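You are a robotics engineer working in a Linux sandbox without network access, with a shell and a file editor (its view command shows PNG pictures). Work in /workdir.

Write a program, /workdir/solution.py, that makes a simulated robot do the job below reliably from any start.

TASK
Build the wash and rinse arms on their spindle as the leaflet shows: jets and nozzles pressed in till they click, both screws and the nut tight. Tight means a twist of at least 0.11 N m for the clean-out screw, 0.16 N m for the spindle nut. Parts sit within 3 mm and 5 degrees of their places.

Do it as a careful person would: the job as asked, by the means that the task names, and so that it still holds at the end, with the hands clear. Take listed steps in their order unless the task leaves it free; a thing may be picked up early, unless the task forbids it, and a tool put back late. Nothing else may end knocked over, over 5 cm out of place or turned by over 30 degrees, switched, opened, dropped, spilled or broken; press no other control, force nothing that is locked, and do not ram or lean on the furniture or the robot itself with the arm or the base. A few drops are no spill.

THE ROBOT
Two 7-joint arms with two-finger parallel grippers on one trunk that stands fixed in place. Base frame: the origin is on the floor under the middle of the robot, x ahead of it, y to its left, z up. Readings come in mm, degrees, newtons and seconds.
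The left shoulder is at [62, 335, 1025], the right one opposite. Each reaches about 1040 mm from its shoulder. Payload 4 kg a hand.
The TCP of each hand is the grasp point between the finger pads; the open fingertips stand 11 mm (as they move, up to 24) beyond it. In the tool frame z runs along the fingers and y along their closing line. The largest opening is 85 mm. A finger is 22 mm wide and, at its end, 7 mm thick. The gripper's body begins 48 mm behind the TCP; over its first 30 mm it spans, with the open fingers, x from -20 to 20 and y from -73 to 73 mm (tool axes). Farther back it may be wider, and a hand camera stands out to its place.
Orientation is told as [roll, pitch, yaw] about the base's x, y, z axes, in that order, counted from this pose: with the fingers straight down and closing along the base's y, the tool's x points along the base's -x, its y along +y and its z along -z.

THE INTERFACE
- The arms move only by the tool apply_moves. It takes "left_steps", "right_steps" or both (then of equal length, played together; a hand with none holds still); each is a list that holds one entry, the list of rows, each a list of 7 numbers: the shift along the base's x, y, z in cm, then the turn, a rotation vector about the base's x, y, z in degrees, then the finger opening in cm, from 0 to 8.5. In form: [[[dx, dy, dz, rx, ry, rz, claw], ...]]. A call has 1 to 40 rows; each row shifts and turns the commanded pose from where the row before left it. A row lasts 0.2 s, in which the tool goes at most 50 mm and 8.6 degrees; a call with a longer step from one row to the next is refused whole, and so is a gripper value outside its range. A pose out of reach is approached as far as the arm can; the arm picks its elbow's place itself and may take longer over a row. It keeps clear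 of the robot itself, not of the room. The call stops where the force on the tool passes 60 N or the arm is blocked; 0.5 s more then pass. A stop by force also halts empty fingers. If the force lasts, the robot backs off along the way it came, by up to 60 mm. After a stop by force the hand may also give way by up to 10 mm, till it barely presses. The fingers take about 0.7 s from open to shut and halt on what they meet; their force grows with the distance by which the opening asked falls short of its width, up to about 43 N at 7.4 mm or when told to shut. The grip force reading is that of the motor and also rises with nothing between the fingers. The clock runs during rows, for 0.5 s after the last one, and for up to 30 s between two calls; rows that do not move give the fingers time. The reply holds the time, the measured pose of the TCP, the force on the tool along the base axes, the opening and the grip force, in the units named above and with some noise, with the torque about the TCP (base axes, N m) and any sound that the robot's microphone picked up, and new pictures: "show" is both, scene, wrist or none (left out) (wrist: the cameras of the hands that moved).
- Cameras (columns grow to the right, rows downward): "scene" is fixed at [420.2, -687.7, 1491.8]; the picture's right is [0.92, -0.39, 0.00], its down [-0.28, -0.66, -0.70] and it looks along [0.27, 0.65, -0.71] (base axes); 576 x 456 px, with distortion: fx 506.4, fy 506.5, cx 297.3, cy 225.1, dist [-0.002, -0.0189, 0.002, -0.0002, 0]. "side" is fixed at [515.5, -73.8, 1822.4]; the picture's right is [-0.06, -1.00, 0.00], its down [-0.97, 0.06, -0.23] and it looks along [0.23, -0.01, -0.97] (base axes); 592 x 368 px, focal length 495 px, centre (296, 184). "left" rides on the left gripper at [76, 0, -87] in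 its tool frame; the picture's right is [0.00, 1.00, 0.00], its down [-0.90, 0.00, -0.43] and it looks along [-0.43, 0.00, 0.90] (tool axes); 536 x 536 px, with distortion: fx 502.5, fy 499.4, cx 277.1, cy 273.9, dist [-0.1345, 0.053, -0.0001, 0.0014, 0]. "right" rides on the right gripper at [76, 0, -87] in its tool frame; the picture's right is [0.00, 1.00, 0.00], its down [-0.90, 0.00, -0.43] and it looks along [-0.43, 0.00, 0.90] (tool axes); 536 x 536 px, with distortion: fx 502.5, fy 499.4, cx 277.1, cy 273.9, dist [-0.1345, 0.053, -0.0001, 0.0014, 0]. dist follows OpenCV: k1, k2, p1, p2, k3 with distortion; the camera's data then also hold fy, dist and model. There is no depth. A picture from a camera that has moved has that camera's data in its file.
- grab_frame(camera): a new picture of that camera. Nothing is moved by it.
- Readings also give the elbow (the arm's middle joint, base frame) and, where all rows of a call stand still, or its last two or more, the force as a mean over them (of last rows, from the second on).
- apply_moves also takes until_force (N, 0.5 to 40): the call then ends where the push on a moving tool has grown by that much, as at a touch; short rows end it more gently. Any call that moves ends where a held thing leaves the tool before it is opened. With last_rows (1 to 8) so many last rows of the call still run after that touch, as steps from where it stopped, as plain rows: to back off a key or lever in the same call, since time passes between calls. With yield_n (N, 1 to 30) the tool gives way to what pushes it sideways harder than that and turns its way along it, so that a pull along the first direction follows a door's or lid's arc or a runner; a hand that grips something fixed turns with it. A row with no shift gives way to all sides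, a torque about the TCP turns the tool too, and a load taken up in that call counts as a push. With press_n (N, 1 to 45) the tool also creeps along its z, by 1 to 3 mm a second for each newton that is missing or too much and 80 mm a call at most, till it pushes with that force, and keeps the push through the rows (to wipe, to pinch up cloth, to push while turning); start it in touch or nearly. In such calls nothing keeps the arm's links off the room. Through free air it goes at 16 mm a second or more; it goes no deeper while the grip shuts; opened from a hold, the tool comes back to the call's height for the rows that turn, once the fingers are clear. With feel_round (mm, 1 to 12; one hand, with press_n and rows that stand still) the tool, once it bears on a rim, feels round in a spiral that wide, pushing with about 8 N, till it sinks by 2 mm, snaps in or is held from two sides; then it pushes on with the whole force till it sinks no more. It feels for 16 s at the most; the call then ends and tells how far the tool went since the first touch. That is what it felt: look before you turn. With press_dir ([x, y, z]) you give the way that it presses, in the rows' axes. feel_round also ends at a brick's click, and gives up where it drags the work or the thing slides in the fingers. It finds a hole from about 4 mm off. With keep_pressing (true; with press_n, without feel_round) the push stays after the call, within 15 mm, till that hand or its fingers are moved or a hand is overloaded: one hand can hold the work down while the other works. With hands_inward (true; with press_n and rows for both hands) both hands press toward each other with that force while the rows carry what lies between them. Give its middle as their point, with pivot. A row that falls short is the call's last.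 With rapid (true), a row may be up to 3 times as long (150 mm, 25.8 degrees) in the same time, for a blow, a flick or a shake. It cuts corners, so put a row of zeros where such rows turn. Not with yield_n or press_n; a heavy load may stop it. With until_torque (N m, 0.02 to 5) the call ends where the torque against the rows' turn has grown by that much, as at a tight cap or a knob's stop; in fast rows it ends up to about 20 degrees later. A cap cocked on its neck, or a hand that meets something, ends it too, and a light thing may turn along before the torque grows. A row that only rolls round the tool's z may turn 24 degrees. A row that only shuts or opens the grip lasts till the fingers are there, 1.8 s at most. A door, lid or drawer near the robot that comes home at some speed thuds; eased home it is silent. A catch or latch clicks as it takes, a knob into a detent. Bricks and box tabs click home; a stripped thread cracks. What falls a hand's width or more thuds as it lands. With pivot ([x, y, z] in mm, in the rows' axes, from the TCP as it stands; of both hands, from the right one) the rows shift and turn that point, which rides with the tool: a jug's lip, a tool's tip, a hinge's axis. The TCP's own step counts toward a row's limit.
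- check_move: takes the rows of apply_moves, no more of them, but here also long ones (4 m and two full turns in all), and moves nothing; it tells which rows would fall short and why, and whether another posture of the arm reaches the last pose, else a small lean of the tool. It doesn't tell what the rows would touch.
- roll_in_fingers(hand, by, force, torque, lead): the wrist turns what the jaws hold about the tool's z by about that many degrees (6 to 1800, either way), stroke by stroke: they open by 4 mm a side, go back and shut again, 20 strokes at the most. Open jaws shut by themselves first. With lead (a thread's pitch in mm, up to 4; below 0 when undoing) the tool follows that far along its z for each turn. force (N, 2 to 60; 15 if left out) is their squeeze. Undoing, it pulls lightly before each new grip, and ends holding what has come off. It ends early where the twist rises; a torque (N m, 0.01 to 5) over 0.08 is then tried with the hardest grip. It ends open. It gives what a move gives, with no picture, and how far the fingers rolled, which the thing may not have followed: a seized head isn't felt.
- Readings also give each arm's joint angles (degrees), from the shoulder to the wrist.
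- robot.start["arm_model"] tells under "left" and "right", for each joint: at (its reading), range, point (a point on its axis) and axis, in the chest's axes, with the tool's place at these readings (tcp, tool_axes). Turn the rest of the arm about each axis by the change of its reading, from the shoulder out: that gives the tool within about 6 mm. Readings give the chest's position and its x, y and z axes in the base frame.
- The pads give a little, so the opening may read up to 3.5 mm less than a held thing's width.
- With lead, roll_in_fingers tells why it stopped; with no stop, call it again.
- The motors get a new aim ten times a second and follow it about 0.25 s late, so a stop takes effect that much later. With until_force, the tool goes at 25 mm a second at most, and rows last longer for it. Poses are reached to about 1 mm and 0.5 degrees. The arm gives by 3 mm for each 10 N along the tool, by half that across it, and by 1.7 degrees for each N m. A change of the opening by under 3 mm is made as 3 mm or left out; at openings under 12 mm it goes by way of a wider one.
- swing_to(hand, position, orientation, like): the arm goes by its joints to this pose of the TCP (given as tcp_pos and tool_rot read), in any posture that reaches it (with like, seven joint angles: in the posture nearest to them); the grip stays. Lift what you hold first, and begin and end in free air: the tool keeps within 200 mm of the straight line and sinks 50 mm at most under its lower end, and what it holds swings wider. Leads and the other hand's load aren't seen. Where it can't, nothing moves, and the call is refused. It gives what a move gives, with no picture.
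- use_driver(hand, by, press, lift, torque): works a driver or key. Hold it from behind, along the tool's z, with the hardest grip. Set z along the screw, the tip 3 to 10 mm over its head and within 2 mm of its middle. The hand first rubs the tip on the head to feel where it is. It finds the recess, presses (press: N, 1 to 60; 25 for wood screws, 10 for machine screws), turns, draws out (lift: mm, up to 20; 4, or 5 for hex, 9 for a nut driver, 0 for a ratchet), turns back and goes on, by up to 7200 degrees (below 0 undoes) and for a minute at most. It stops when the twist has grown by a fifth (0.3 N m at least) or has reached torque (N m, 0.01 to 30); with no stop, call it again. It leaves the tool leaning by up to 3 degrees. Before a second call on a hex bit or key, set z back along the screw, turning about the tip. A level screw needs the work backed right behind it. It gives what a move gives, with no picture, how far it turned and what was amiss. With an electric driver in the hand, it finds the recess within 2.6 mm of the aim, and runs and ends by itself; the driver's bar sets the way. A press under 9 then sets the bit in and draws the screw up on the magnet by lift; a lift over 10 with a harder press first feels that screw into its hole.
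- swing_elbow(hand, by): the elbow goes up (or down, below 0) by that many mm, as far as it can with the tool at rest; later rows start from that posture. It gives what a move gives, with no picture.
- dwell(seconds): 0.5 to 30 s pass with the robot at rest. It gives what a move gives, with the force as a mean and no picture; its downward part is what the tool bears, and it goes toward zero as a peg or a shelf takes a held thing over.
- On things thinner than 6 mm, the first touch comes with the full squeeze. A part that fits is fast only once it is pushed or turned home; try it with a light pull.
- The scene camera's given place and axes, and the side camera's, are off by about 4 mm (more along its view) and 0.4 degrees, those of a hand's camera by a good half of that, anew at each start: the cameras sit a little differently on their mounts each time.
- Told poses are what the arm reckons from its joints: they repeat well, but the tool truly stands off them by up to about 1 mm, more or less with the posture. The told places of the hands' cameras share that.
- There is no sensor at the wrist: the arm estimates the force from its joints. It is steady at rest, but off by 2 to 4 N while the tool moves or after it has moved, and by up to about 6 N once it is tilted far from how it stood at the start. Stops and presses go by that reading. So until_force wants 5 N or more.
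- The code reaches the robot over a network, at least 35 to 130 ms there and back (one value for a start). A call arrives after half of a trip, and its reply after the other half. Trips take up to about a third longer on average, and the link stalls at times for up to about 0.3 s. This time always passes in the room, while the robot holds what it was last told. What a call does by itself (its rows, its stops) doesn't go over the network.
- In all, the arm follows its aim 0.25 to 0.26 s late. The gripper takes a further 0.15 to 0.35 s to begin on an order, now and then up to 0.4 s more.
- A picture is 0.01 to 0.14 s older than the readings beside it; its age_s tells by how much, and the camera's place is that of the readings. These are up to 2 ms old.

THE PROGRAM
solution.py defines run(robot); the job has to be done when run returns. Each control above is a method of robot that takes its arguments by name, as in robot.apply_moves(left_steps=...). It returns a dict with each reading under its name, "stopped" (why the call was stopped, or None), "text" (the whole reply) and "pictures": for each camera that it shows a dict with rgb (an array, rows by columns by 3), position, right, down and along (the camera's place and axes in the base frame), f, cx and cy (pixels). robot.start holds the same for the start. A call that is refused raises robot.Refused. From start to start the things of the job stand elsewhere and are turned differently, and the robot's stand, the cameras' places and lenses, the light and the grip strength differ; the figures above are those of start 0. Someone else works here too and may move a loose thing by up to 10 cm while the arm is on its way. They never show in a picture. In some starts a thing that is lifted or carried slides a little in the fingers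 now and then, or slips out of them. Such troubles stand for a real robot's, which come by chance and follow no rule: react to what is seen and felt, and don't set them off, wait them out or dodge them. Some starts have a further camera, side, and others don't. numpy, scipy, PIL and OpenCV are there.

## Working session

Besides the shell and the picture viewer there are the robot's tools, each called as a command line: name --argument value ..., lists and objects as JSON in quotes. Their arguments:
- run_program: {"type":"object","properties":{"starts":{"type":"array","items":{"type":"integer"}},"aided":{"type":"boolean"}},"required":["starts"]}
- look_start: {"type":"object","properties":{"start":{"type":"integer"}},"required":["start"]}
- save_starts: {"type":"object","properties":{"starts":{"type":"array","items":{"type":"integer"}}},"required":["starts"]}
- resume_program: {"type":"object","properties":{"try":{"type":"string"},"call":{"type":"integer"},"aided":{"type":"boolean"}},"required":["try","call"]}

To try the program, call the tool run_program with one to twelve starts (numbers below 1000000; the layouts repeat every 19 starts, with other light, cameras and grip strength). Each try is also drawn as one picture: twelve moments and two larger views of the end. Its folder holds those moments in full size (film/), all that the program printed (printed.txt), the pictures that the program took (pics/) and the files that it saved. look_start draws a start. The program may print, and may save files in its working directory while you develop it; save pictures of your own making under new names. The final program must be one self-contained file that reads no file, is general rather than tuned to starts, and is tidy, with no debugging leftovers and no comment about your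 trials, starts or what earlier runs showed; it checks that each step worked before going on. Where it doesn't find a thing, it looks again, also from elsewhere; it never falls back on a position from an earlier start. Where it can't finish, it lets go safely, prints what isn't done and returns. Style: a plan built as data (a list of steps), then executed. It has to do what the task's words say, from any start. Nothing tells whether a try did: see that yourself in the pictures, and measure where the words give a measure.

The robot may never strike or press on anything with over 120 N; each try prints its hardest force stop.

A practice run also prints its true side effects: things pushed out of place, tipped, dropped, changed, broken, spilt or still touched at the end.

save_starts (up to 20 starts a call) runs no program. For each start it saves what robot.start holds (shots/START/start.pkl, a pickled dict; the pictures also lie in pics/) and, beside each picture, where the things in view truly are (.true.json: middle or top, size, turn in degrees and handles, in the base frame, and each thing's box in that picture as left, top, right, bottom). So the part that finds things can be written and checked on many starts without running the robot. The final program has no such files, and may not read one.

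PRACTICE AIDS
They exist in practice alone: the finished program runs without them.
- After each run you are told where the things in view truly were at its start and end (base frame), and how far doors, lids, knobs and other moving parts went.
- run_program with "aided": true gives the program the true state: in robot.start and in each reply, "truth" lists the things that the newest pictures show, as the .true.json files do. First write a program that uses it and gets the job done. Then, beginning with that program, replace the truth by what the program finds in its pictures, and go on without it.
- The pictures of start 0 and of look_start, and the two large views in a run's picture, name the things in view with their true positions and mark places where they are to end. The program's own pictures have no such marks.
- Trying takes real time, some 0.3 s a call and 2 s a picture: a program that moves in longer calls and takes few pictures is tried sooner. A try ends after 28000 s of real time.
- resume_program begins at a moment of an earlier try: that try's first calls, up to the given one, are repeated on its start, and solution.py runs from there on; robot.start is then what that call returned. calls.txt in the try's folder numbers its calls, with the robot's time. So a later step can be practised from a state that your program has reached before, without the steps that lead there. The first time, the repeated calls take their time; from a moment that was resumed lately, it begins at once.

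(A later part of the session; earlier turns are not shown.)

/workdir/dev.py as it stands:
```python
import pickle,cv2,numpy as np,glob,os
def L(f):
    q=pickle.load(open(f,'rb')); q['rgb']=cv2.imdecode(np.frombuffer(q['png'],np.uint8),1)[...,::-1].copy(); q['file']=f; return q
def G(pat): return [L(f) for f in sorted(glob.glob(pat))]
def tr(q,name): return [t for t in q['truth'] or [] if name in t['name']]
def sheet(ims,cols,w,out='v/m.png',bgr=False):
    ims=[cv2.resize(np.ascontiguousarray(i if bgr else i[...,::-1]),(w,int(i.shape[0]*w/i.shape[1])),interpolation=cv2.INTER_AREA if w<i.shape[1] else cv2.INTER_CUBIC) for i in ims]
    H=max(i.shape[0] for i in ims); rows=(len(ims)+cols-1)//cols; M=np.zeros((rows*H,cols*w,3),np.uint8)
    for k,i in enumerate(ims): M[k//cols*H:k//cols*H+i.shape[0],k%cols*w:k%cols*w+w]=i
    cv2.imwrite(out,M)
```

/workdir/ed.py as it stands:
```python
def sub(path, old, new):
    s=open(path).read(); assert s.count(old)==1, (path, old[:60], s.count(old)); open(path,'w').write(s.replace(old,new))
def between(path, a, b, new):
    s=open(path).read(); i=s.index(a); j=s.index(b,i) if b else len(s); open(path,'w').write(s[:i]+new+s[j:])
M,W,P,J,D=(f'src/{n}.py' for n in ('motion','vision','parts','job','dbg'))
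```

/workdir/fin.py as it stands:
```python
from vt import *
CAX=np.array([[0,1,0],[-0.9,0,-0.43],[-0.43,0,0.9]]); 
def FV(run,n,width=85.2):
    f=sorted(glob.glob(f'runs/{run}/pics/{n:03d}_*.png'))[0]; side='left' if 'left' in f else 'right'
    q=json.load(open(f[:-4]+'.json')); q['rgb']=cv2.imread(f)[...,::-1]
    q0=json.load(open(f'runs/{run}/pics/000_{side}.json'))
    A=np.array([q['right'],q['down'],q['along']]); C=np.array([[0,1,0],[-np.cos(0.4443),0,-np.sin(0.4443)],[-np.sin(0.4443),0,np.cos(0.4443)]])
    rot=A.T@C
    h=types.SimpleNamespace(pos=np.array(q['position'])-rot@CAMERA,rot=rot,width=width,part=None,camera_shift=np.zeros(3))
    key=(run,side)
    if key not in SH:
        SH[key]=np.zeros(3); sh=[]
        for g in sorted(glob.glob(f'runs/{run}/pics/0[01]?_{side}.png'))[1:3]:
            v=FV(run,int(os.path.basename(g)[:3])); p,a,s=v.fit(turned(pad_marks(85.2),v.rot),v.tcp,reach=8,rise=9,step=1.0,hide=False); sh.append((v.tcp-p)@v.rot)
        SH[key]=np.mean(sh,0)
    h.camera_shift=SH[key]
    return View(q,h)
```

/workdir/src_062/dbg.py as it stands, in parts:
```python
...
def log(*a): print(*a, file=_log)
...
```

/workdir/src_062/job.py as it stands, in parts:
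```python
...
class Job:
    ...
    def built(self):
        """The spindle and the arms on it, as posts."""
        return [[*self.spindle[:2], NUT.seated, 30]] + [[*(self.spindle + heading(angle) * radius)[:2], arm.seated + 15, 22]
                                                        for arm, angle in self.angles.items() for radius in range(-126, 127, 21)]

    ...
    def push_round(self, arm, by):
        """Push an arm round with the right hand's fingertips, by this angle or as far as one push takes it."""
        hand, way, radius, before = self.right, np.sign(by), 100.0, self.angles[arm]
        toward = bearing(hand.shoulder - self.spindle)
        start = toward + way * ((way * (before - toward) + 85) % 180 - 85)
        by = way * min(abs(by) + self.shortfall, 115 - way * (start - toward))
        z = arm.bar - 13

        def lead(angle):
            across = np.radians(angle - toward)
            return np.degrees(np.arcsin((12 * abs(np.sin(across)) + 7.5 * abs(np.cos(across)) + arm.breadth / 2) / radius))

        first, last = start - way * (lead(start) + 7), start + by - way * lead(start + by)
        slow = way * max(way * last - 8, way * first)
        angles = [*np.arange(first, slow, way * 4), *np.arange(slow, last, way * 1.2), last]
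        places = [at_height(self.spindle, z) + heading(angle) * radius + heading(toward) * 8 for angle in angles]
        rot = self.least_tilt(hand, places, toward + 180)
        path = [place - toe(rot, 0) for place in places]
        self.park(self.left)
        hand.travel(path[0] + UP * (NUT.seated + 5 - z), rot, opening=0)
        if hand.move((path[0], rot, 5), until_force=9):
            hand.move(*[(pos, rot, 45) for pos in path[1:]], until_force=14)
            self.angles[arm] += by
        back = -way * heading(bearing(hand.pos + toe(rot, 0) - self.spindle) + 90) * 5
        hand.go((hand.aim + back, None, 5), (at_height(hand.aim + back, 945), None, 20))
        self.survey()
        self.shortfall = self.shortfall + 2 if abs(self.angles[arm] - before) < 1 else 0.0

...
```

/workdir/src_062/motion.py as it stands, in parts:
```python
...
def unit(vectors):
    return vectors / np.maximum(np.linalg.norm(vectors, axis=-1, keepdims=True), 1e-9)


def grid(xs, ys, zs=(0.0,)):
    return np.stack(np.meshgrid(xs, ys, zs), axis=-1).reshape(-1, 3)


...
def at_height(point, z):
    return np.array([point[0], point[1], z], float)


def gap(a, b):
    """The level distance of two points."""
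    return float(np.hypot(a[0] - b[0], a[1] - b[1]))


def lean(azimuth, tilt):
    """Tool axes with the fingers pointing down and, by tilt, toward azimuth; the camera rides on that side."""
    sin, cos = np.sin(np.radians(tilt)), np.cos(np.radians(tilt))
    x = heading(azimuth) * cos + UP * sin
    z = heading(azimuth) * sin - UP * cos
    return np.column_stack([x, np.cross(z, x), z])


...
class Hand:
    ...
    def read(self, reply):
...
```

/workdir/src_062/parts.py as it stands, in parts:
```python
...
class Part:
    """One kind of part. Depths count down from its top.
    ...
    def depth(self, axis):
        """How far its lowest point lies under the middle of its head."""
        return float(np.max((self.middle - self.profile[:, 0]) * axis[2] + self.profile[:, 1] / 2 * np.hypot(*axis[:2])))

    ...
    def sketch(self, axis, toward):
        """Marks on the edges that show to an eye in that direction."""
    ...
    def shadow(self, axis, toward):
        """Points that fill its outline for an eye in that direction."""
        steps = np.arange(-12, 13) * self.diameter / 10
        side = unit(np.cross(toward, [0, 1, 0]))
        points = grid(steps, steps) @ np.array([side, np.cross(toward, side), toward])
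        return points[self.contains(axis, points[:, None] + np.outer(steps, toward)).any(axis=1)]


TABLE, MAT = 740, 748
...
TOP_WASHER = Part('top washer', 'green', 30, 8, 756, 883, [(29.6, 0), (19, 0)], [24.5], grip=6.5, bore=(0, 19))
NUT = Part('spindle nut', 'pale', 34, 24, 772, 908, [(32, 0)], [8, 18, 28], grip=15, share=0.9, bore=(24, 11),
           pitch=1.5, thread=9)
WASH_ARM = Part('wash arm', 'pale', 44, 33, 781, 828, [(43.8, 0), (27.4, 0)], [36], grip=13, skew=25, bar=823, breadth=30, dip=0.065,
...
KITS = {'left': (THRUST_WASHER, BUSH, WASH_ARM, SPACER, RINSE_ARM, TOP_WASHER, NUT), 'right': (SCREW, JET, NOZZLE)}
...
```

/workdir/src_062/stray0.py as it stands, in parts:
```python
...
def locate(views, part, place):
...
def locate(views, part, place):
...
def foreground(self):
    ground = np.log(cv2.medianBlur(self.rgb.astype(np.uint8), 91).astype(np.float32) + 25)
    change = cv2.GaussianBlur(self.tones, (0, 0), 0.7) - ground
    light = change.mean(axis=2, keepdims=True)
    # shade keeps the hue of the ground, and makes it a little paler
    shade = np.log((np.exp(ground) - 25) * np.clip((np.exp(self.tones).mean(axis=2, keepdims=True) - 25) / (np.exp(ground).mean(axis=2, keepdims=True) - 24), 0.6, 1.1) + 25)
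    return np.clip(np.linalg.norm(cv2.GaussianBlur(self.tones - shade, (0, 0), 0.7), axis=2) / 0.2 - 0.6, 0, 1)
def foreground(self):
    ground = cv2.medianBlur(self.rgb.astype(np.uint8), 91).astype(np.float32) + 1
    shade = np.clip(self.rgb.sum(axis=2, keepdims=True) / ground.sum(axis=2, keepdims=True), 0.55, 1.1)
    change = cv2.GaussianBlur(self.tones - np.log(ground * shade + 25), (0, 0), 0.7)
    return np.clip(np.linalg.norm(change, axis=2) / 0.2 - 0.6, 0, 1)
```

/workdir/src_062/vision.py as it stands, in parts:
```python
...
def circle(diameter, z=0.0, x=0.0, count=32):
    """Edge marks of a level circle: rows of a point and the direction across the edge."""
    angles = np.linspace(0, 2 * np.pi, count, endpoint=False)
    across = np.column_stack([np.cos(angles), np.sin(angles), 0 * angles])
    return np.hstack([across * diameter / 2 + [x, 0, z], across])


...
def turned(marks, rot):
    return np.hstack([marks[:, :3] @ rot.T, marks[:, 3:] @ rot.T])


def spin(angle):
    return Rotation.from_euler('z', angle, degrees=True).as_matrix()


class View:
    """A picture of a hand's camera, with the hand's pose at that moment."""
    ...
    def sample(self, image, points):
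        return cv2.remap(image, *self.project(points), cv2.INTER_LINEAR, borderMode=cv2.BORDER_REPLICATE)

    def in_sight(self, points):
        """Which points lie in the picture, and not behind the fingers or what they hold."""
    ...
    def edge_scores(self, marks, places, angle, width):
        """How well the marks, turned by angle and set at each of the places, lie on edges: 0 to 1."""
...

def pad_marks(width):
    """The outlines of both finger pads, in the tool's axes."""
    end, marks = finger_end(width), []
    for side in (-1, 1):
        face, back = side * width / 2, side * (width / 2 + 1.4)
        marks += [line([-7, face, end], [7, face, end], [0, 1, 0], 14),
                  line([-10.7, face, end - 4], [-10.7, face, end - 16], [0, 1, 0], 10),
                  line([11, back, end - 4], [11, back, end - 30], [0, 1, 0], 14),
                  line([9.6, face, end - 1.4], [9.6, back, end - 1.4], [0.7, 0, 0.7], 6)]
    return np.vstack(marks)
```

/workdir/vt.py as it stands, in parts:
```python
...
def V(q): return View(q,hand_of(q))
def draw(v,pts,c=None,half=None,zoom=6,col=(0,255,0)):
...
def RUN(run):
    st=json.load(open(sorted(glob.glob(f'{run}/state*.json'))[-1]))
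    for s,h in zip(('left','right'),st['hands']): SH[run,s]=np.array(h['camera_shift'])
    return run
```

```bash
cd /workdir && python - <<'E'
from ed import *
sub(P,"""NUT = Part('spindle nut', 'pale', 34, 24, 772, 908, [(32, 0)], [8, 18, 28], grip=15, share=0.9, bore=(24, 11),
           pitch=1.5, thread=9)""","""NUT = Part('spindle nut', 'pale', 34, 21, 769, 905, [(32.6, 0.4)], [8, 18, 28], grip=12, share=0.9,
           profile=[(0, 32), (1, 34), (13, 34), (13, 21.5), (21, 21.5)], bore=(21, 12), pitch=1.5, thread=9)""")
sub(J,"UP * (NUT.seated + 5 - z)","UP * (NUT.seated + 8 - z)")
sub(J,"[[*self.spindle[:2], NUT.seated, 30]]","[[*self.spindle[:2], NUT.seated + 3, 30]]")
E
cat > nut1.py <<'E'
from fin import *
import sys,time
cases={225:(579,289),229:(624,90),230:(611,174),231:(697,53),226:(555,170)}
N=NUT; ims=[]
sets={}
for n,xy in cases.items():
    run=RUN(f'runs/058_start{n}'); place=np.array([*xy,760.])
    vs=[V(q) for q in G(f'{run}/p*_exsp.pkl')+G(f'{run}/p*_huntsp.pkl')+G(f'{run}/p*_restsp.pkl')]
    sets[n]=place,[v for v in vs if v.in_sight(place+circle(50)[:,:3]).all()][:3]
place=np.array([604,129,760.]); vs=[FV('052_start409',k) for k in (720,723,726,729,732,735)]
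sets[409]=place,[v for v in vs if v.in_sight(place+circle(50)[:,:3]).all()][-3:]
if __name__=='__main__':
  for n,(place,vs) in sets.items():
    t=time.time(); m,a,s=locate(vs,N,place)
    print(n,len(vs),m.round(1),a.round(2),round(s,3),'low',round(m[2]-N.depth(a),1),round(time.time()-t,1))
    row=[draw(v,m+N.sketch(a,unit(v.eye-m))[:,:3],c=m,half=30*502/np.linalg.norm(v.eye-m)) for v in vs]
    ims+=row+[row[0]*0]*(3-len(row))
  sheet(ims,6,250)
E
python nut1.py
```

```text
225 3 [575.8 288.6 752. ] [0.1  0.28 0.96] 0.287 low 740.6 2.7
229 3 [620.8  86.7 760.9] [ 0.32  0.05 -0.95] 0.292 low 744.2 2.8
230 3 [611.8 174.  755.8] [-0.   -0.03  1.  ] 0.43 low 748.3 2.8
231 3 [697.8  50.3 746.4] [-0.02 -0.03  1.  ] 0.498 low 738.8 2.8
226 3 [555.4 169.3 752.8] [-0.06 -0.06 -1.  ] 0.545 low 738.0 2.7
409 3 [604.8 128.2 750.9] [ 0.02 -0.23  0.97] 0.431 low 740.4 2.8
```

View /workdir/v/m.png

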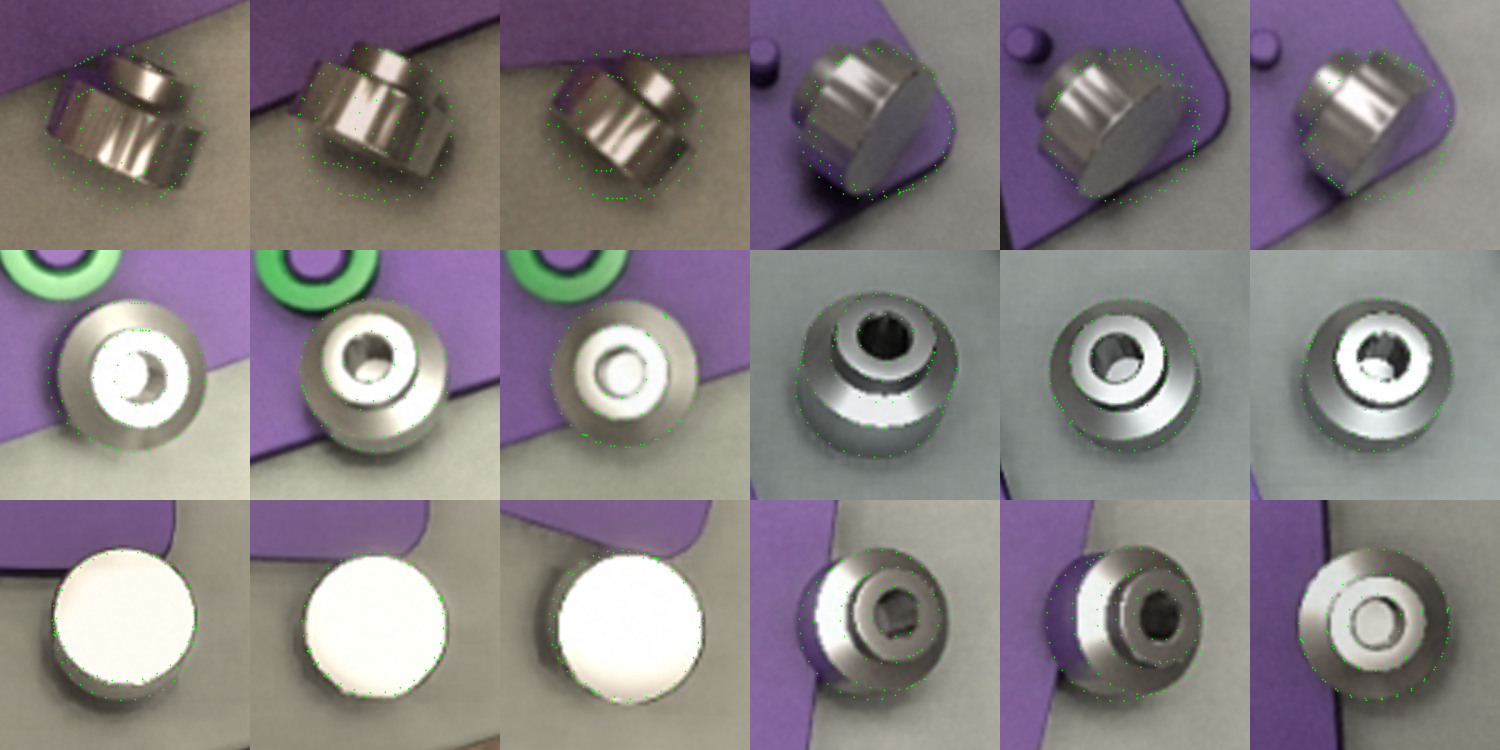

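```bash
cd /workdir && ls -t *.py | head -30 | tr '\n' ' '; grep -l "locate(" *.py; ls runs/*/p*_examine.pkl | cut -d/ -f2 | uniq -c | tr '\n' ' '
```

```text
nut1.py nut3.py nut2.py solution.py t409.py fin.py mos.py final_052.py clk.py stuck.py side.py t27.py t26.py t25.py t24.py t23.py t22.py y.py x.py ed.py build.py t21.py t20.py vt.py lg.py dev.py t10.py t9.py t8.py t7.py final_052.py
nut1.py
solution.py
     27 028_start210      66 028_start211      72 028_start212      24 028_start213      24 029_start214      48 029_start215      17 029_start216      24 029_start217      30 029_start218      18 029_start219       3 030_start300       3 030_start301      30 030_start306       9 042_start306      27 042_start307       9 042_start309       6 045_start300       3 045_start313       3 045_start314      12 048_start336      15 048_start337       3 048_start338       6 048_start340       3 048_start342       9 049_start1       3 051_start333     129 061_start410       3 062_start410 
```

```bash
cd /workdir && nproc && cat > locset.py <<'E'
from vt import *
import re
PARTS={p.name:p for k in KITS.values() for p in k}
def cases():
    out=[]
    for run in sorted({os.path.dirname(f) for f in glob.glob('runs/*/p*_examine.pkl')}):
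        if '061' in run or not glob.glob(f'{run}/state*.json'): continue
        fs=sorted(glob.glob(f'{run}/p*_examine.pkl'),key=lambda f:int(os.path.basename(f)[1:].split('_')[0]))
        n=0; locs=[]
        for l in open(f'{run}/log.txt'):
            m=re.match(r' (\d+) [lr] ',l)
            if m: n=int(m[1])
            m=re.match(r'locate ([a-z\- ]+) \[([^\]]*)\]',l)
            if m: locs.append((n,m[1],np.array(m[2].split(),float)))
        for n,name,place in locs:
            tri=[f for f in fs if int(os.path.basename(f)[1:].split('_')[0])<=n+1][-3:]
            if len(tri)==3: out.append((run,name,place,tri))
    return out
def load(c):
    run,name,place,tri=c; RUN(run); qs=[L(f) for f in tri]
    ts=[t for q in qs for t in tr(q,name) if gap(t['centre'],place)<22]
    return PARTS[name],place,[V(q) for q in qs],ts[0] if ts else None
if __name__=='__main__':
    cs=cases(); print(len(cs))
    import collections
    k=collections.Counter()
    for c in cs:
        try: p,pl,vs,t=load(c)
        except Exception as e: print(c[0],e); continue
        k[p.name,t is not None]+=1
    print(k)
E
python locset.py
```

```text
2
162
Counter({('clean-out screw', False): 54, ('rinse nozzle', False): 44, ('wash jet', True): 23, ('wash jet', False): 21, ('clean-out screw', True): 9, ('bearing bush', True): 5, ('rinse nozzle', True): 3, ('arm spacer', True): 1, ('spindle nut', False): 1, ('thrust washer', True): 1})
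```

```bash
cd /workdir && cat > nut4.py <<'E'
from nut1 import *
def locate2(views, part, place, k=3, cw=1.2, cs=1.7, dt=22.5, n=16, verbose=False):
    masks = [view.foreground() for view in views]
    size = part.diameter / 16
    def best(axis, places, width):
        edges = cover = 0
        for view, mask in zip(views, masks):
            toward = unit(view.eye - place)
            edges = edges + view.edge_scores(part.sketch(axis, toward), places, 0, width)
            cover = cover + (view.sample(mask, places[:, None] + part.shadow(axis, toward)) - 0.6).sum(axis=1) / 60
        scores = edges + cover * part.contrast
        return scores.max(), places[scores.argmax()], axis, edges[scores.argmax()] / len(views)
    def refine(found):
        for step in (1.0, 0.6, 0.35, 0.2):
            _, middle, axis, _ = found
            side = unit(np.cross(axis, [0.1, 0.01, 1]))
            places = middle + grid(*[step * size * np.arange(-2, 3)] * 3)
            found = max((best(unit(axis + 0.16 * step * (a * side + b * np.cross(axis, side))), places, 0.8 * step * size)
                         for a in (-1, 0, 1) for b in (-1, 0, 1)), key=lambda item: item[0])
        return found
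    axes = [lean(turn, tilt)[:, 2] for tilt in np.arange(0, 91 if part.two_sided else 181, dt)
            for turn in np.linspace(0, 360, int(n * np.sin(np.radians(tilt))) + 1, endpoint=False)]
    m=int(round(5.1/cs))
    shifts = grid(*[np.arange(-m, m+1) * cs * size] * 2, np.arange(0, 19, 3.0))
    rough = sorted((best(axis, at_height(place, TABLE + part.depth(axis)) + shifts, cw * size) for axis in axes), key=lambda item: -item[0])
    starts = []
    for found in rough:
        if all(found[2] @ start[2] < 0.8 for start in starts):
            starts.append(found)
    res=[refine(s) for s in starts[:k]]
    if verbose:
        for s,r in zip(starts,res): print('   ',round(s[0],2),s[2].round(2),'->',round(r[0],3),r[1].round(1),r[2].round(2),round(r[3],3))
    return max(res, key=lambda item: item[0])[1:]
if __name__=='__main__':
  ims=[]
  for n in (225,229):
    place,vs=sets[n]
    for kw in (dict(k=10),dict(k=6,cw=0.6,cs=0.85)):
        t=time.time(); m,a,s=locate2(vs,NUT,place,verbose=True,**kw); print(n,kw,m.round(1),a.round(2),round(s,3),round(time.time()-t,1))
        ims+=[draw(v,m+N.sketch(a,unit(v.eye-m))[:,:3],c=m,half=30*502/np.linalg.norm(v.eye-m)) for v in vs]
  sheet(ims,6,250)
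E
python nut4.py
```

```text
    1.38 [0. 0. 1.] -> 0.727 [575.8 288.6 752. ] [0.1  0.28 0.96] 0.287
    1.33 [-0.61 -0.35 -0.71] -> 0.725 [575.8 289.3 753. ] [-0.65 -0.39 -0.66] 0.283
    1.31 [ 0.  0. -1.] -> 0.684 [576.1 288.6 756.6] [-0.04 -0.06 -1.  ] 0.275
    1.31 [ 0.35 -0.61 -0.71] -> 0.712 [576.7 288.2 753.3] [ 0.48 -0.48 -0.74] 0.275
    1.3 [ 0.35  0.61 -0.71] -> 0.66 [574.4 286.4 754.2] [ 0.15  0.9  -0.42] 0.257
    1.29 [0.71 0.   0.71] -> 0.693 [577.1 290.2 751. ] [ 0.8  -0.22  0.56] 0.269
    1.28 [ 0.74 -0.67 -0.  ] -> 0.928 [576.6 287.9 756.8] [ 0.75 -0.66 -0.06] 0.335
    1.28 [-0.35 -0.61  0.71] -> 0.654 [574.8 289.4 755.2] [-0.26 -0.51  0.82] 0.265
    1.27 [ 0.09 -1.   -0.  ] -> 0.711 [576.1 289.4 755.4] [ 0.19 -0.98 -0.08] 0.26
    1.27 [0.29 0.88 0.38] -> 0.69 [577.2 283.  750.1] [0.35 0.86 0.37] 0.257
225 {'k': 10} [576.6 287.9 756.8] [ 0.75 -0.66 -0.06] 0.335 5.5
    1.17 [ 0.74 -0.67 -0.  ] -> 0.935 [576.3 288.  755.9] [ 0.77 -0.63 -0.07] 0.337
    1.09 [0. 0. 1.] -> 0.743 [576.2 289.  755.9] [-0.12 -0.01  0.99] 0.295
    1.06 [ 0.  0. -1.] -> 0.689 [576.3 289.  757. ] [ 0.  0. -1.] 0.275
    1.05 [ 0.09 -1.   -0.  ] -> 0.707 [575.5 287.9 750. ] [-0.   -1.    0.02] 0.262
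    1.03 [-0.61 -0.35 -0.71] -> 0.729 [575.9 289.4 753.1] [-0.65 -0.4  -0.65] 0.284
    1.03 [-0.   -0.71  0.71] -> 0.683 [575.4 289.  750.5] [ 0.11 -0.78  0.62] 0.268
225 {'k': 6, 'cw': 0.6, 'cs': 0.85} [576.3 288.  755.9] [ 0.77 -0.63 -0.07] 0.337 5.5
    1.38 [-0.   -0.71 -0.71] -> 0.741 [621.3  89.3 756.9] [ 0.19 -0.56 -0.8 ] 0.273
    1.37 [ 0.38  0.   -0.92] -> 0.779 [620.8  86.7 760.9] [ 0.32  0.05 -0.95] 0.292
    1.35 [ 0.35  0.61 -0.71] -> 0.743 [620.4  93.2 759.5] [ 0.24  0.63 -0.73] 0.276
    1.3 [-0.46  0.8  -0.38] -> 0.752 [620.1  90.5 754.8] [-0.31  0.81 -0.5 ] 0.274
    1.29 [-0.27 -0.96 -0.  ] -> 0.757 [620.3  94.2 761.8] [-0.2  -0.92 -0.34] 0.272
    1.29 [ 0.09  1.   -0.  ] -> 0.706 [620.4  91.2 757.5] [ 0.17  0.98 -0.05] 0.252
    1.27 [0.   0.71 0.71] -> 0.674 [619.1  90.  759. ] [0.02 0.71 0.7 ] 0.251
    1.27 [-0.34 -0.17 -0.92] -> 0.712 [620.2  85.8 759.7] [ 0.03 -0.3  -0.95] 0.27
    1.25 [ 1.  0. -0.] -> 0.767 [614.9  90.  752.4] [0.99 0.16 0.06] 0.276
    1.24 [0.61 0.35 0.71] -> 0.685 [620.8  88.1 767. ] [0.24 0.35 0.9 ] 0.261
229 {'k': 10} [620.8  86.7 760.9] [ 0.32  0.05 -0.95] 0.292 5.4
    1.14 [ 0.38  0.   -0.92] -> 0.779 [620.8  86.7 760.9] [ 0.32  0.05 -0.95] 0.292
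    1.13 [-0.   -0.71 -0.71] -> 0.741 [621.3  89.3 756.9] [ 0.19 -0.56 -0.8 ] 0.273
    1.1 [-0.46  0.8  -0.38] -> 0.752 [620.1  90.5 754.8] [-0.31  0.81 -0.5 ] 0.274
    1.07 [ 0.35  0.61 -0.71] -> 0.743 [620.4  93.2 759.5] [ 0.24  0.63 -0.73] 0.276
    1.06 [-0.27 -0.96 -0.  ] -> 0.757 [620.3  94.2 761.8] [-0.2  -0.92 -0.34] 0.272
    1.05 [ 0.09  1.   -0.  ] -> 0.71 [620.4  91.5 757.6] [ 0.18  0.98 -0.03] 0.254
229 {'k': 6, 'cw': 0.6, 'cs': 0.85} [620.8  86.7 760.9] [ 0.32  0.05 -0.95] 0.292 5.2
```

View /workdir/v/m.png

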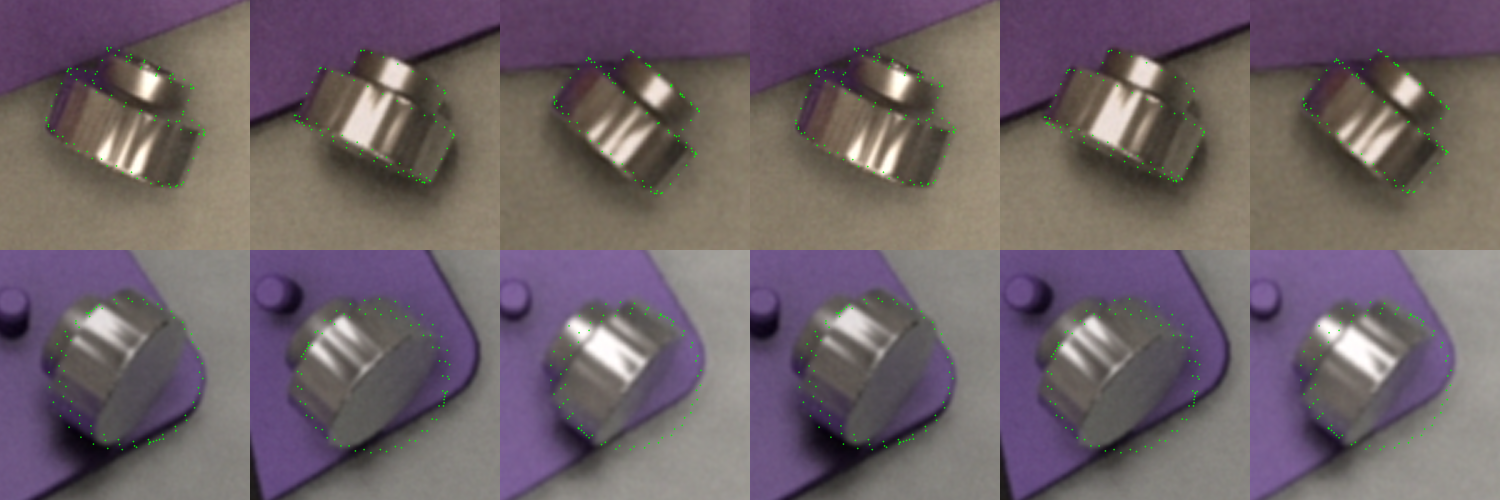

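```bash
cd /workdir && cat > nut5.py <<'E'
from nut4 import *
import nut4
old=View.edge_scores
def make(w,k):
    def edge_scores(self, marks, places, angle, width):
        marks = turned(marks, spin(angle))
        pixel = np.linalg.norm(places.mean(axis=0) - self.eye) / self.lens[0, 0]
        width = max(width, 0.8 * pixel)
        tones = cv2.GaussianBlur(self.tones, (0, 0), max(0.6, 0.5 * width / pixel))
        along = np.cross(marks[:, 3:], unit(self.eye - places.mean(axis=0)))
        scores = []
        for batch in np.array_split(places, len(places) // 4000 + 1):
            points = batch[:, None] + marks[:, :3]
            a, b = (np.linalg.norm(self.sample(tones, points + width * way) - self.sample(tones, points - width * way), axis=2) for way in (marks[:, 3:], along))
            contrast = np.maximum(a - w * b, 0)
            scores.append((contrast / (contrast + k)).mean(axis=1))
        return np.concatenate(scores)
    return edge_scores
if __name__=='__main__':
  ims=[]
  for w,k in ((0,0.15),(1,0.4),(1,0.15),(2,0.1)):
    View.edge_scores=make(w,k)
    for n in (225,229):
        place,vs=sets[n]
        t=time.time(); m,a,s=locate2(vs,NUT,place,verbose=True,k=4,cw=0.6,cs=0.85); print(n,w,k,m.round(1),a.round(2),round(s,3),round(time.time()-t,1))
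        ims+=[draw(v,m+N.sketch(a,unit(v.eye-m))[:,:3],c=m,half=30*502/np.linalg.norm(v.eye-m)) for v in vs]
  sheet(ims,6,220)
E
python nut5.py
```

```text
    1.79 [ 0.74 -0.67 -0.  ] -> 1.55 [576.3 288.  755.8] [ 0.77 -0.63 -0.07] 0.542
    1.72 [0. 0. 1.] -> 1.336 [576.2 289.  756. ] [-0.12 -0.01  0.99] 0.493
    1.71 [ 0.  0. -1.] -> 1.269 [576.3 289.  756.6] [ 0.  0. -1.] 0.469
    1.67 [ 0.    0.71 -0.71] -> 1.218 [575.4 289.  755.8] [-0.03  0.72 -0.7 ] 0.449
225 0 0.15 [576.3 288.  755.8] [ 0.77 -0.63 -0.07] 0.542 6.4
    1.76 [ 0.38  0.   -0.92] -> 1.367 [620.4  86.9 761.5] [ 0.33  0.04 -0.94] 0.489
    1.74 [ 0.35 -0.61 -0.71] -> 1.347 [621.2  88.9 754.7] [ 0.23 -0.46 -0.86] 0.476
    1.71 [-0.1  -0.92 -0.38] -> 1.336 [619.5  91.8 762.1] [-0.15 -0.78 -0.61] 0.468
    1.7 [ 0.    0.71 -0.71] -> 1.302 [621.4  90.2 752.7] [ 0.09  0.41 -0.91] 0.461
229 0 0.15 [620.4  86.9 761.5] [ 0.33  0.04 -0.94] 0.489 6.4
    0.72 [ 0.  0. -1.] -> 0.447 [576.  288.3 753.4] [ 0.01 -0.06 -1.  ] 0.196
    0.67 [0. 0. 1.] -> 0.435 [576.1 288.5 751.3] [-0.11  0.05  0.99] 0.191
    0.65 [-0.35  0.61 -0.71] -> 0.407 [576.4 288.  755.6] [-0.34  0.69 -0.64] 0.177
    0.63 [-0.61 -0.35 -0.71] -> 0.428 [575.9 289.  754. ] [-0.62 -0.42 -0.66] 0.183
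225 1 0.4 [576.  288.3 753.4] [ 0.01 -0.06 -1.  ] 0.196 6.6
    0.73 [ 0.24 -0.3  -0.92] -> 0.461 [622.2  88.2 764.5] [ 0.24 -0.55 -0.8 ] 0.185
    0.66 [0.24 0.3  0.92] -> 0.415 [621.8  88.2 765.2] [0.24 0.32 0.92] 0.17
    0.65 [ 0.61  0.35 -0.71] -> 0.468 [622.3  88.2 762. ] [ 0.46  0.2  -0.86] 0.185
    0.63 [-0.09  0.37 -0.92] -> 0.415 [622.2  88.2 765.1] [ 0.07  0.4  -0.92] 0.171
229 1 0.4 [622.3  88.2 762. ] [ 0.46  0.2  -0.86] 0.185 6.7
    1.26 [ 0.  0. -1.] -> 0.907 [576.  288.3 753.4] [ 0.01 -0.06 -1.  ] 0.349
    1.16 [ 0.    0.71 -0.71] -> 0.822 [576.6 289.7 750.4] [-0.13  0.53 -0.84] 0.319
    1.16 [0. 0. 1.] -> 0.863 [576.1 288.5 751.1] [-0.11  0.05  0.99] 0.334
    1.11 [-0.61 -0.35 -0.71] -> 0.8 [575.8 289.  749.6] [-0.65 -0.11 -0.76] 0.309
225 1 0.15 [576.  288.3 753.4] [ 0.01 -0.06 -1.  ] 0.349 6.2
    1.26 [ 0.24 -0.3  -0.92] -> 0.904 [622.2  88.2 763.7] [ 0.31 -0.41 -0.86] 0.333
    1.13 [ 0.61  0.35 -0.71] -> 0.899 [622.3  88.7 761.2] [ 0.49  0.2  -0.85] 0.329
    1.13 [-0.09  0.37 -0.92] -> 0.845 [622.2  88.2 765.3] [ 0.04  0.41 -0.91] 0.314
    1.11 [0.24 0.3  0.92] -> 0.822 [621.9  88.2 766.5] [0.22 0.36 0.91] 0.308
229 1 0.15 [622.2  88.2 763.7] [ 0.31 -0.41 -0.86] 0.333 6.8
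    1.04 [ 0.  0. -1.] -> 0.725 [577.2 286.9 752.6] [ 0.03 -0.28 -0.96] 0.285
    0.91 [ 0.    0.71 -0.71] -> 0.703 [576.3 289.5 750.9] [-0.13  0.52 -0.85] 0.279
    0.9 [-0.61 -0.35 -0.71] -> 0.654 [576.2 289.4 750.4] [-0.6  -0.1  -0.79] 0.261
    0.87 [-0.09  0.37  0.92] -> 0.682 [576.3 288.  757.2] [-0.11  0.11  0.99] 0.276
225 2 0.1 [577.2 286.9 752.6] [ 0.03 -0.28 -0.96] 0.285 6.5
    0.99 [-0.09 -0.37 -0.92] -> 0.77 [622.2  88.6 765.8] [-0.15 -0.28 -0.95] 0.291
    0.87 [ 0.24  0.3  -0.92] -> 0.742 [620.4  86.6 761.9] [ 0.33  0.03 -0.94] 0.281
    0.86 [0.24 0.3  0.92] -> 0.664 [621.8  88.9 766.3] [0.2  0.3  0.93] 0.254
    0.83 [ 0.61 -0.35 -0.71] -> 0.771 [622.4  88.9 765.1] [ 0.32 -0.55 -0.77] 0.289
229 2 0.1 [622.4  88.9 765.1] [ 0.32 -0.55 -0.77] 0.289 6.5
```

View /workdir/v/m.png

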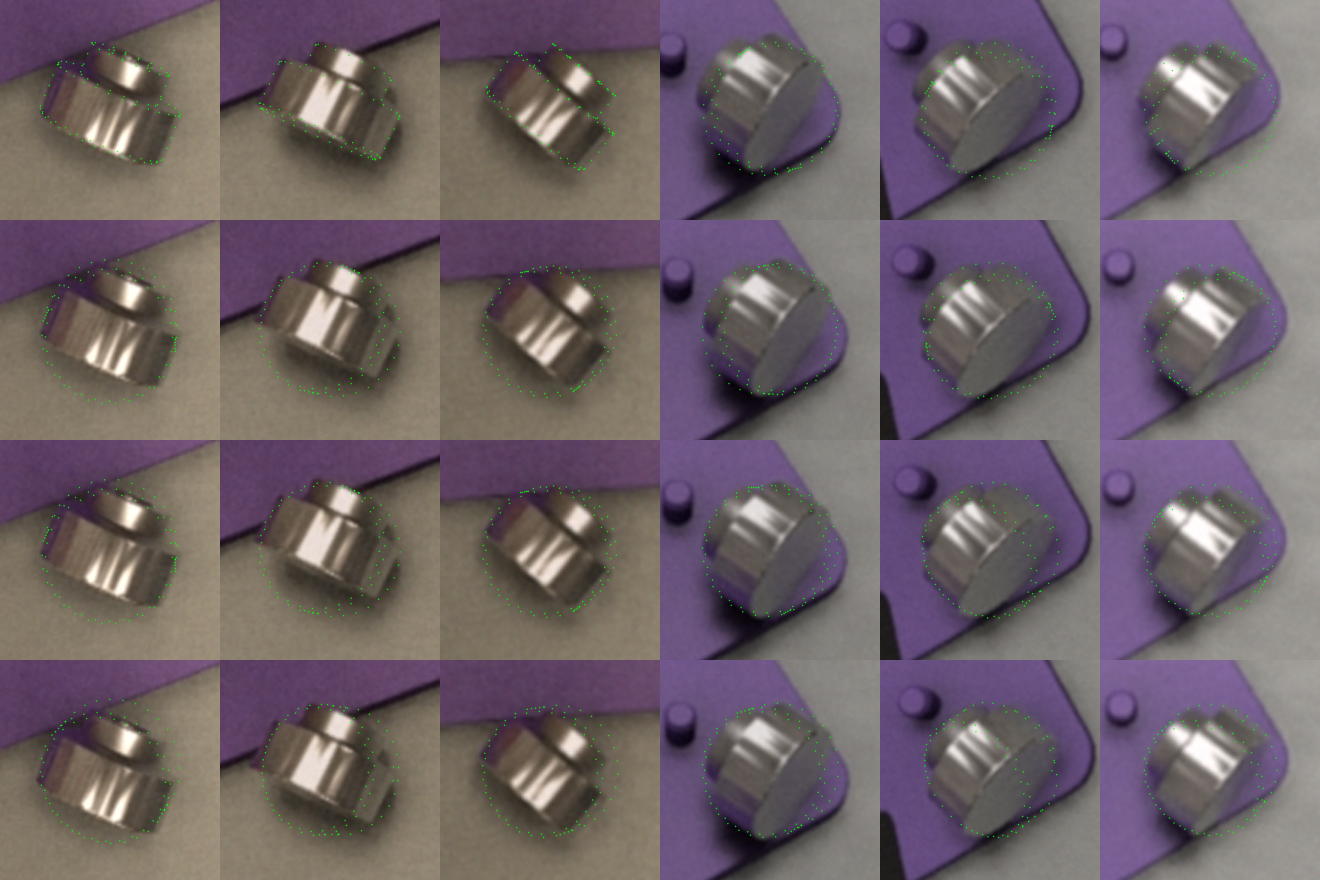

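```bash
cd /workdir && cat > nut6.py <<'E'
from nut1 import *
place,vs=sets[229]; ims=[]
res=[]
for b in range(-20,70,5):
  for el in (-30,-20,-10,0,10):
    a=lean(b,90+el)[:,2]
    pl=at_height(place,748+NUT.depth(a))+grid(np.arange(-12,13,1.),np.arange(-12,13,1.),np.arange(-8,5,1.))
    s=sum(v.edge_scores(NUT.sketch(a,unit(v.eye-place)),pl,0,0.7) for v in vs)/3
    res.append((s.max(),b,el,pl[s.argmax()],a))
res.sort(key=lambda r:-r[0])
for r in res[:6]: print(round(r[0],3),r[1:4],r[3][2]-NUT.depth(r[4]))
for s,b,el,m,a in res[:1]:
    ims+=[draw(v,m+N.sketch(a,unit(v.eye-m))[:,:3],c=m,half=30*502/np.linalg.norm(v.eye-m)) for v in vs]
ims+=[np.repeat((draw(types.SimpleNamespace(project=v.project,rgb=v.foreground()*255),m[None],c=m,half=30*502/np.linalg.norm(v.eye-m),col=128))[...,None],3,2) for v in vs]
sheet(ims,3,400)
E
python nut6.py
```

```text
0.336 (30, -10, array([622.        ,  88.        , 763.78362087])) 746.0
0.312 (25, -10, array([622.        ,  88.        , 763.78362087])) 746.0
0.302 (35, -10, array([622.        ,  88.        , 764.78362087])) 747.0
0.3 (20, -30, array([619.        ,  87.        , 764.72243186])) 747.0
0.298 (30, -20, array([621.        ,  88.        , 764.02689541])) 746.0
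0.297 (10, -30, array([619.        ,  86.        , 763.72243186])) 746.0
```

View /workdir/v/m.png

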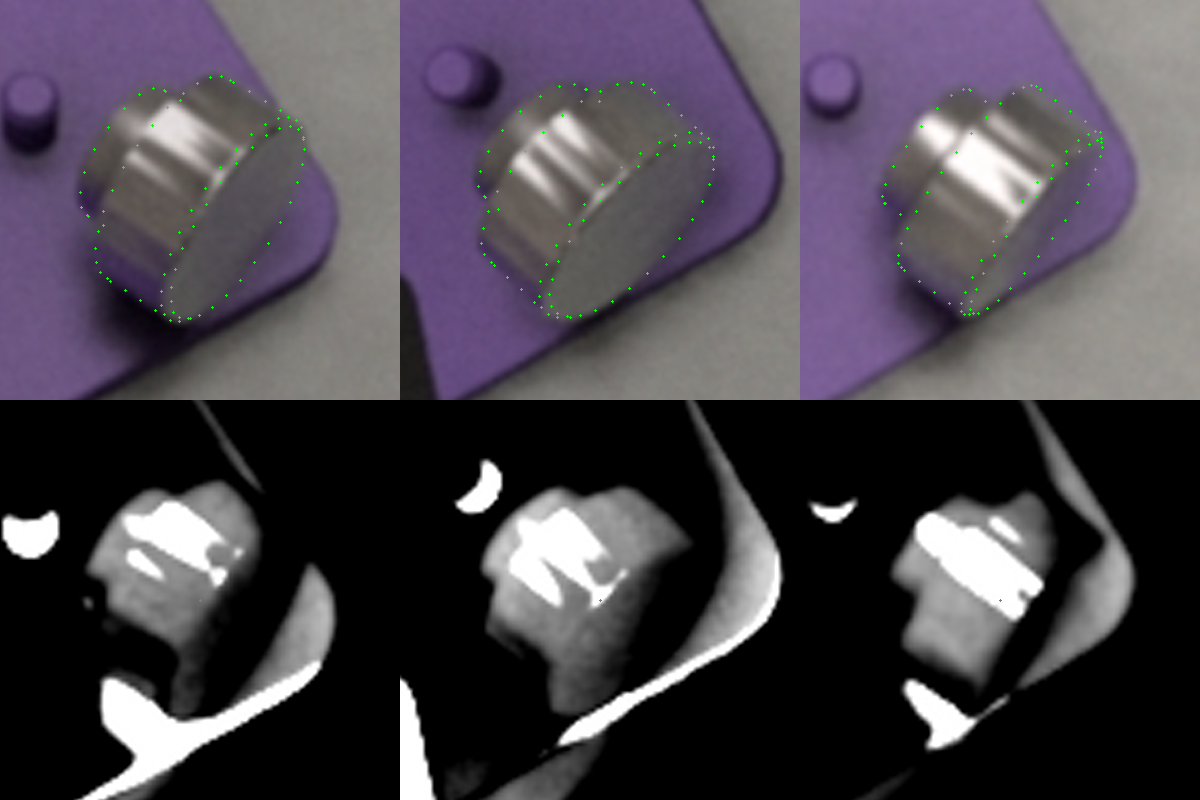

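```bash
cd /workdir && cp src/vision.py /tmp/vision_old.py && python - <<'E'
from ed import *
between(W,"    def refine(found):","def pad_marks","""    def refine(found, step):
        _, middle, axis, _ = found
        side = unit(np.cross(axis, [0.1, 0.01, 1]))
        places = middle + grid(*[step * size * np.arange(-2, 3)] * 3)
        return max((best(unit(axis + 0.16 * step * (a * side + b * np.cross(axis, side))), places, 0.7 * step * size)
                    for a in (-1, 0, 1) for b in (-1, 0, 1)), key=lambda item: item[0])

    axes = [lean(turn, tilt)[:, 2] for tilt in np.arange(0, 91 if part.two_sided else 181, 15)
            for turn in np.linspace(0, 360, int(24 * np.sin(np.radians(tilt))) + 1, endpoint=False)]
    shifts = grid(*[np.arange(-5, 6) * size] * 2, np.arange(0, 19, 2.5))
    poses = [best(axis, at_height(place, TABLE + part.depth(axis)) + shifts, 0.7 * size) for axis in axes]
    for count, step in ((16, 0.6), (8, 0.4), (4, 0.3), (2, 0.2)):
        leaders = []
        for found in sorted(poses, key=lambda item: -item[0]):
            if all(found[2] @ leader[2] < 0.93 for leader in leaders):
                leaders.append(found)
        poses = [refine(found, step) for found in leaders[:count]]
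    return max(poses, key=lambda item: item[0])[1:]


""")
E
python nut1.py
cat > loctest.py <<'E'
from locset import *
import sys,time
if sys.argv[1]=='old':
    s=open('/tmp/vision_old.py').read(); exec(s[s.index('def locate'):s.index('def pad_marks')])
out=[]
for c in cases():
    p,pl,vs,t=load(c)
    m,a,s=locate(vs,p,pl); out.append((c[0],p.name,pl,m,a,s,t))
pickle.dump(out,open(f'v/loc_{sys.argv[1]}.pkl','wb'))
E
(OMP_NUM_THREADS=1 python loctest.py old > /tmp/lo.txt 2>&1 &) ; (OMP_NUM_THREADS=1 python loctest.py new > /tmp/ln.txt 2>&1 &)
```

```text
225 3 [576.2 288.2 756.4] [ 0.76 -0.64 -0.08] 0.337 low 738.9 8.5
229 3 [621.   90.8 751. ] [ 0.16  0.03 -0.99] 0.289 low 735.4 8.9
230 3 [611.8 174.  755.5] [-0.02 -0.    1.  ] 0.429 low 748.3 9.0
231 3 [697.2  50.2 747.2] [ 0.02 -0.    1.  ] 0.506 low 740.0 9.0
226 3 [555.2 169.6 753.4] [-0.04 -0.02 -1.  ] 0.552 low 738.9 8.7
409 3 [605.9 128.2 750.7] [-0.1  -0.26  0.96] 0.462 low 739.6 8.7
```

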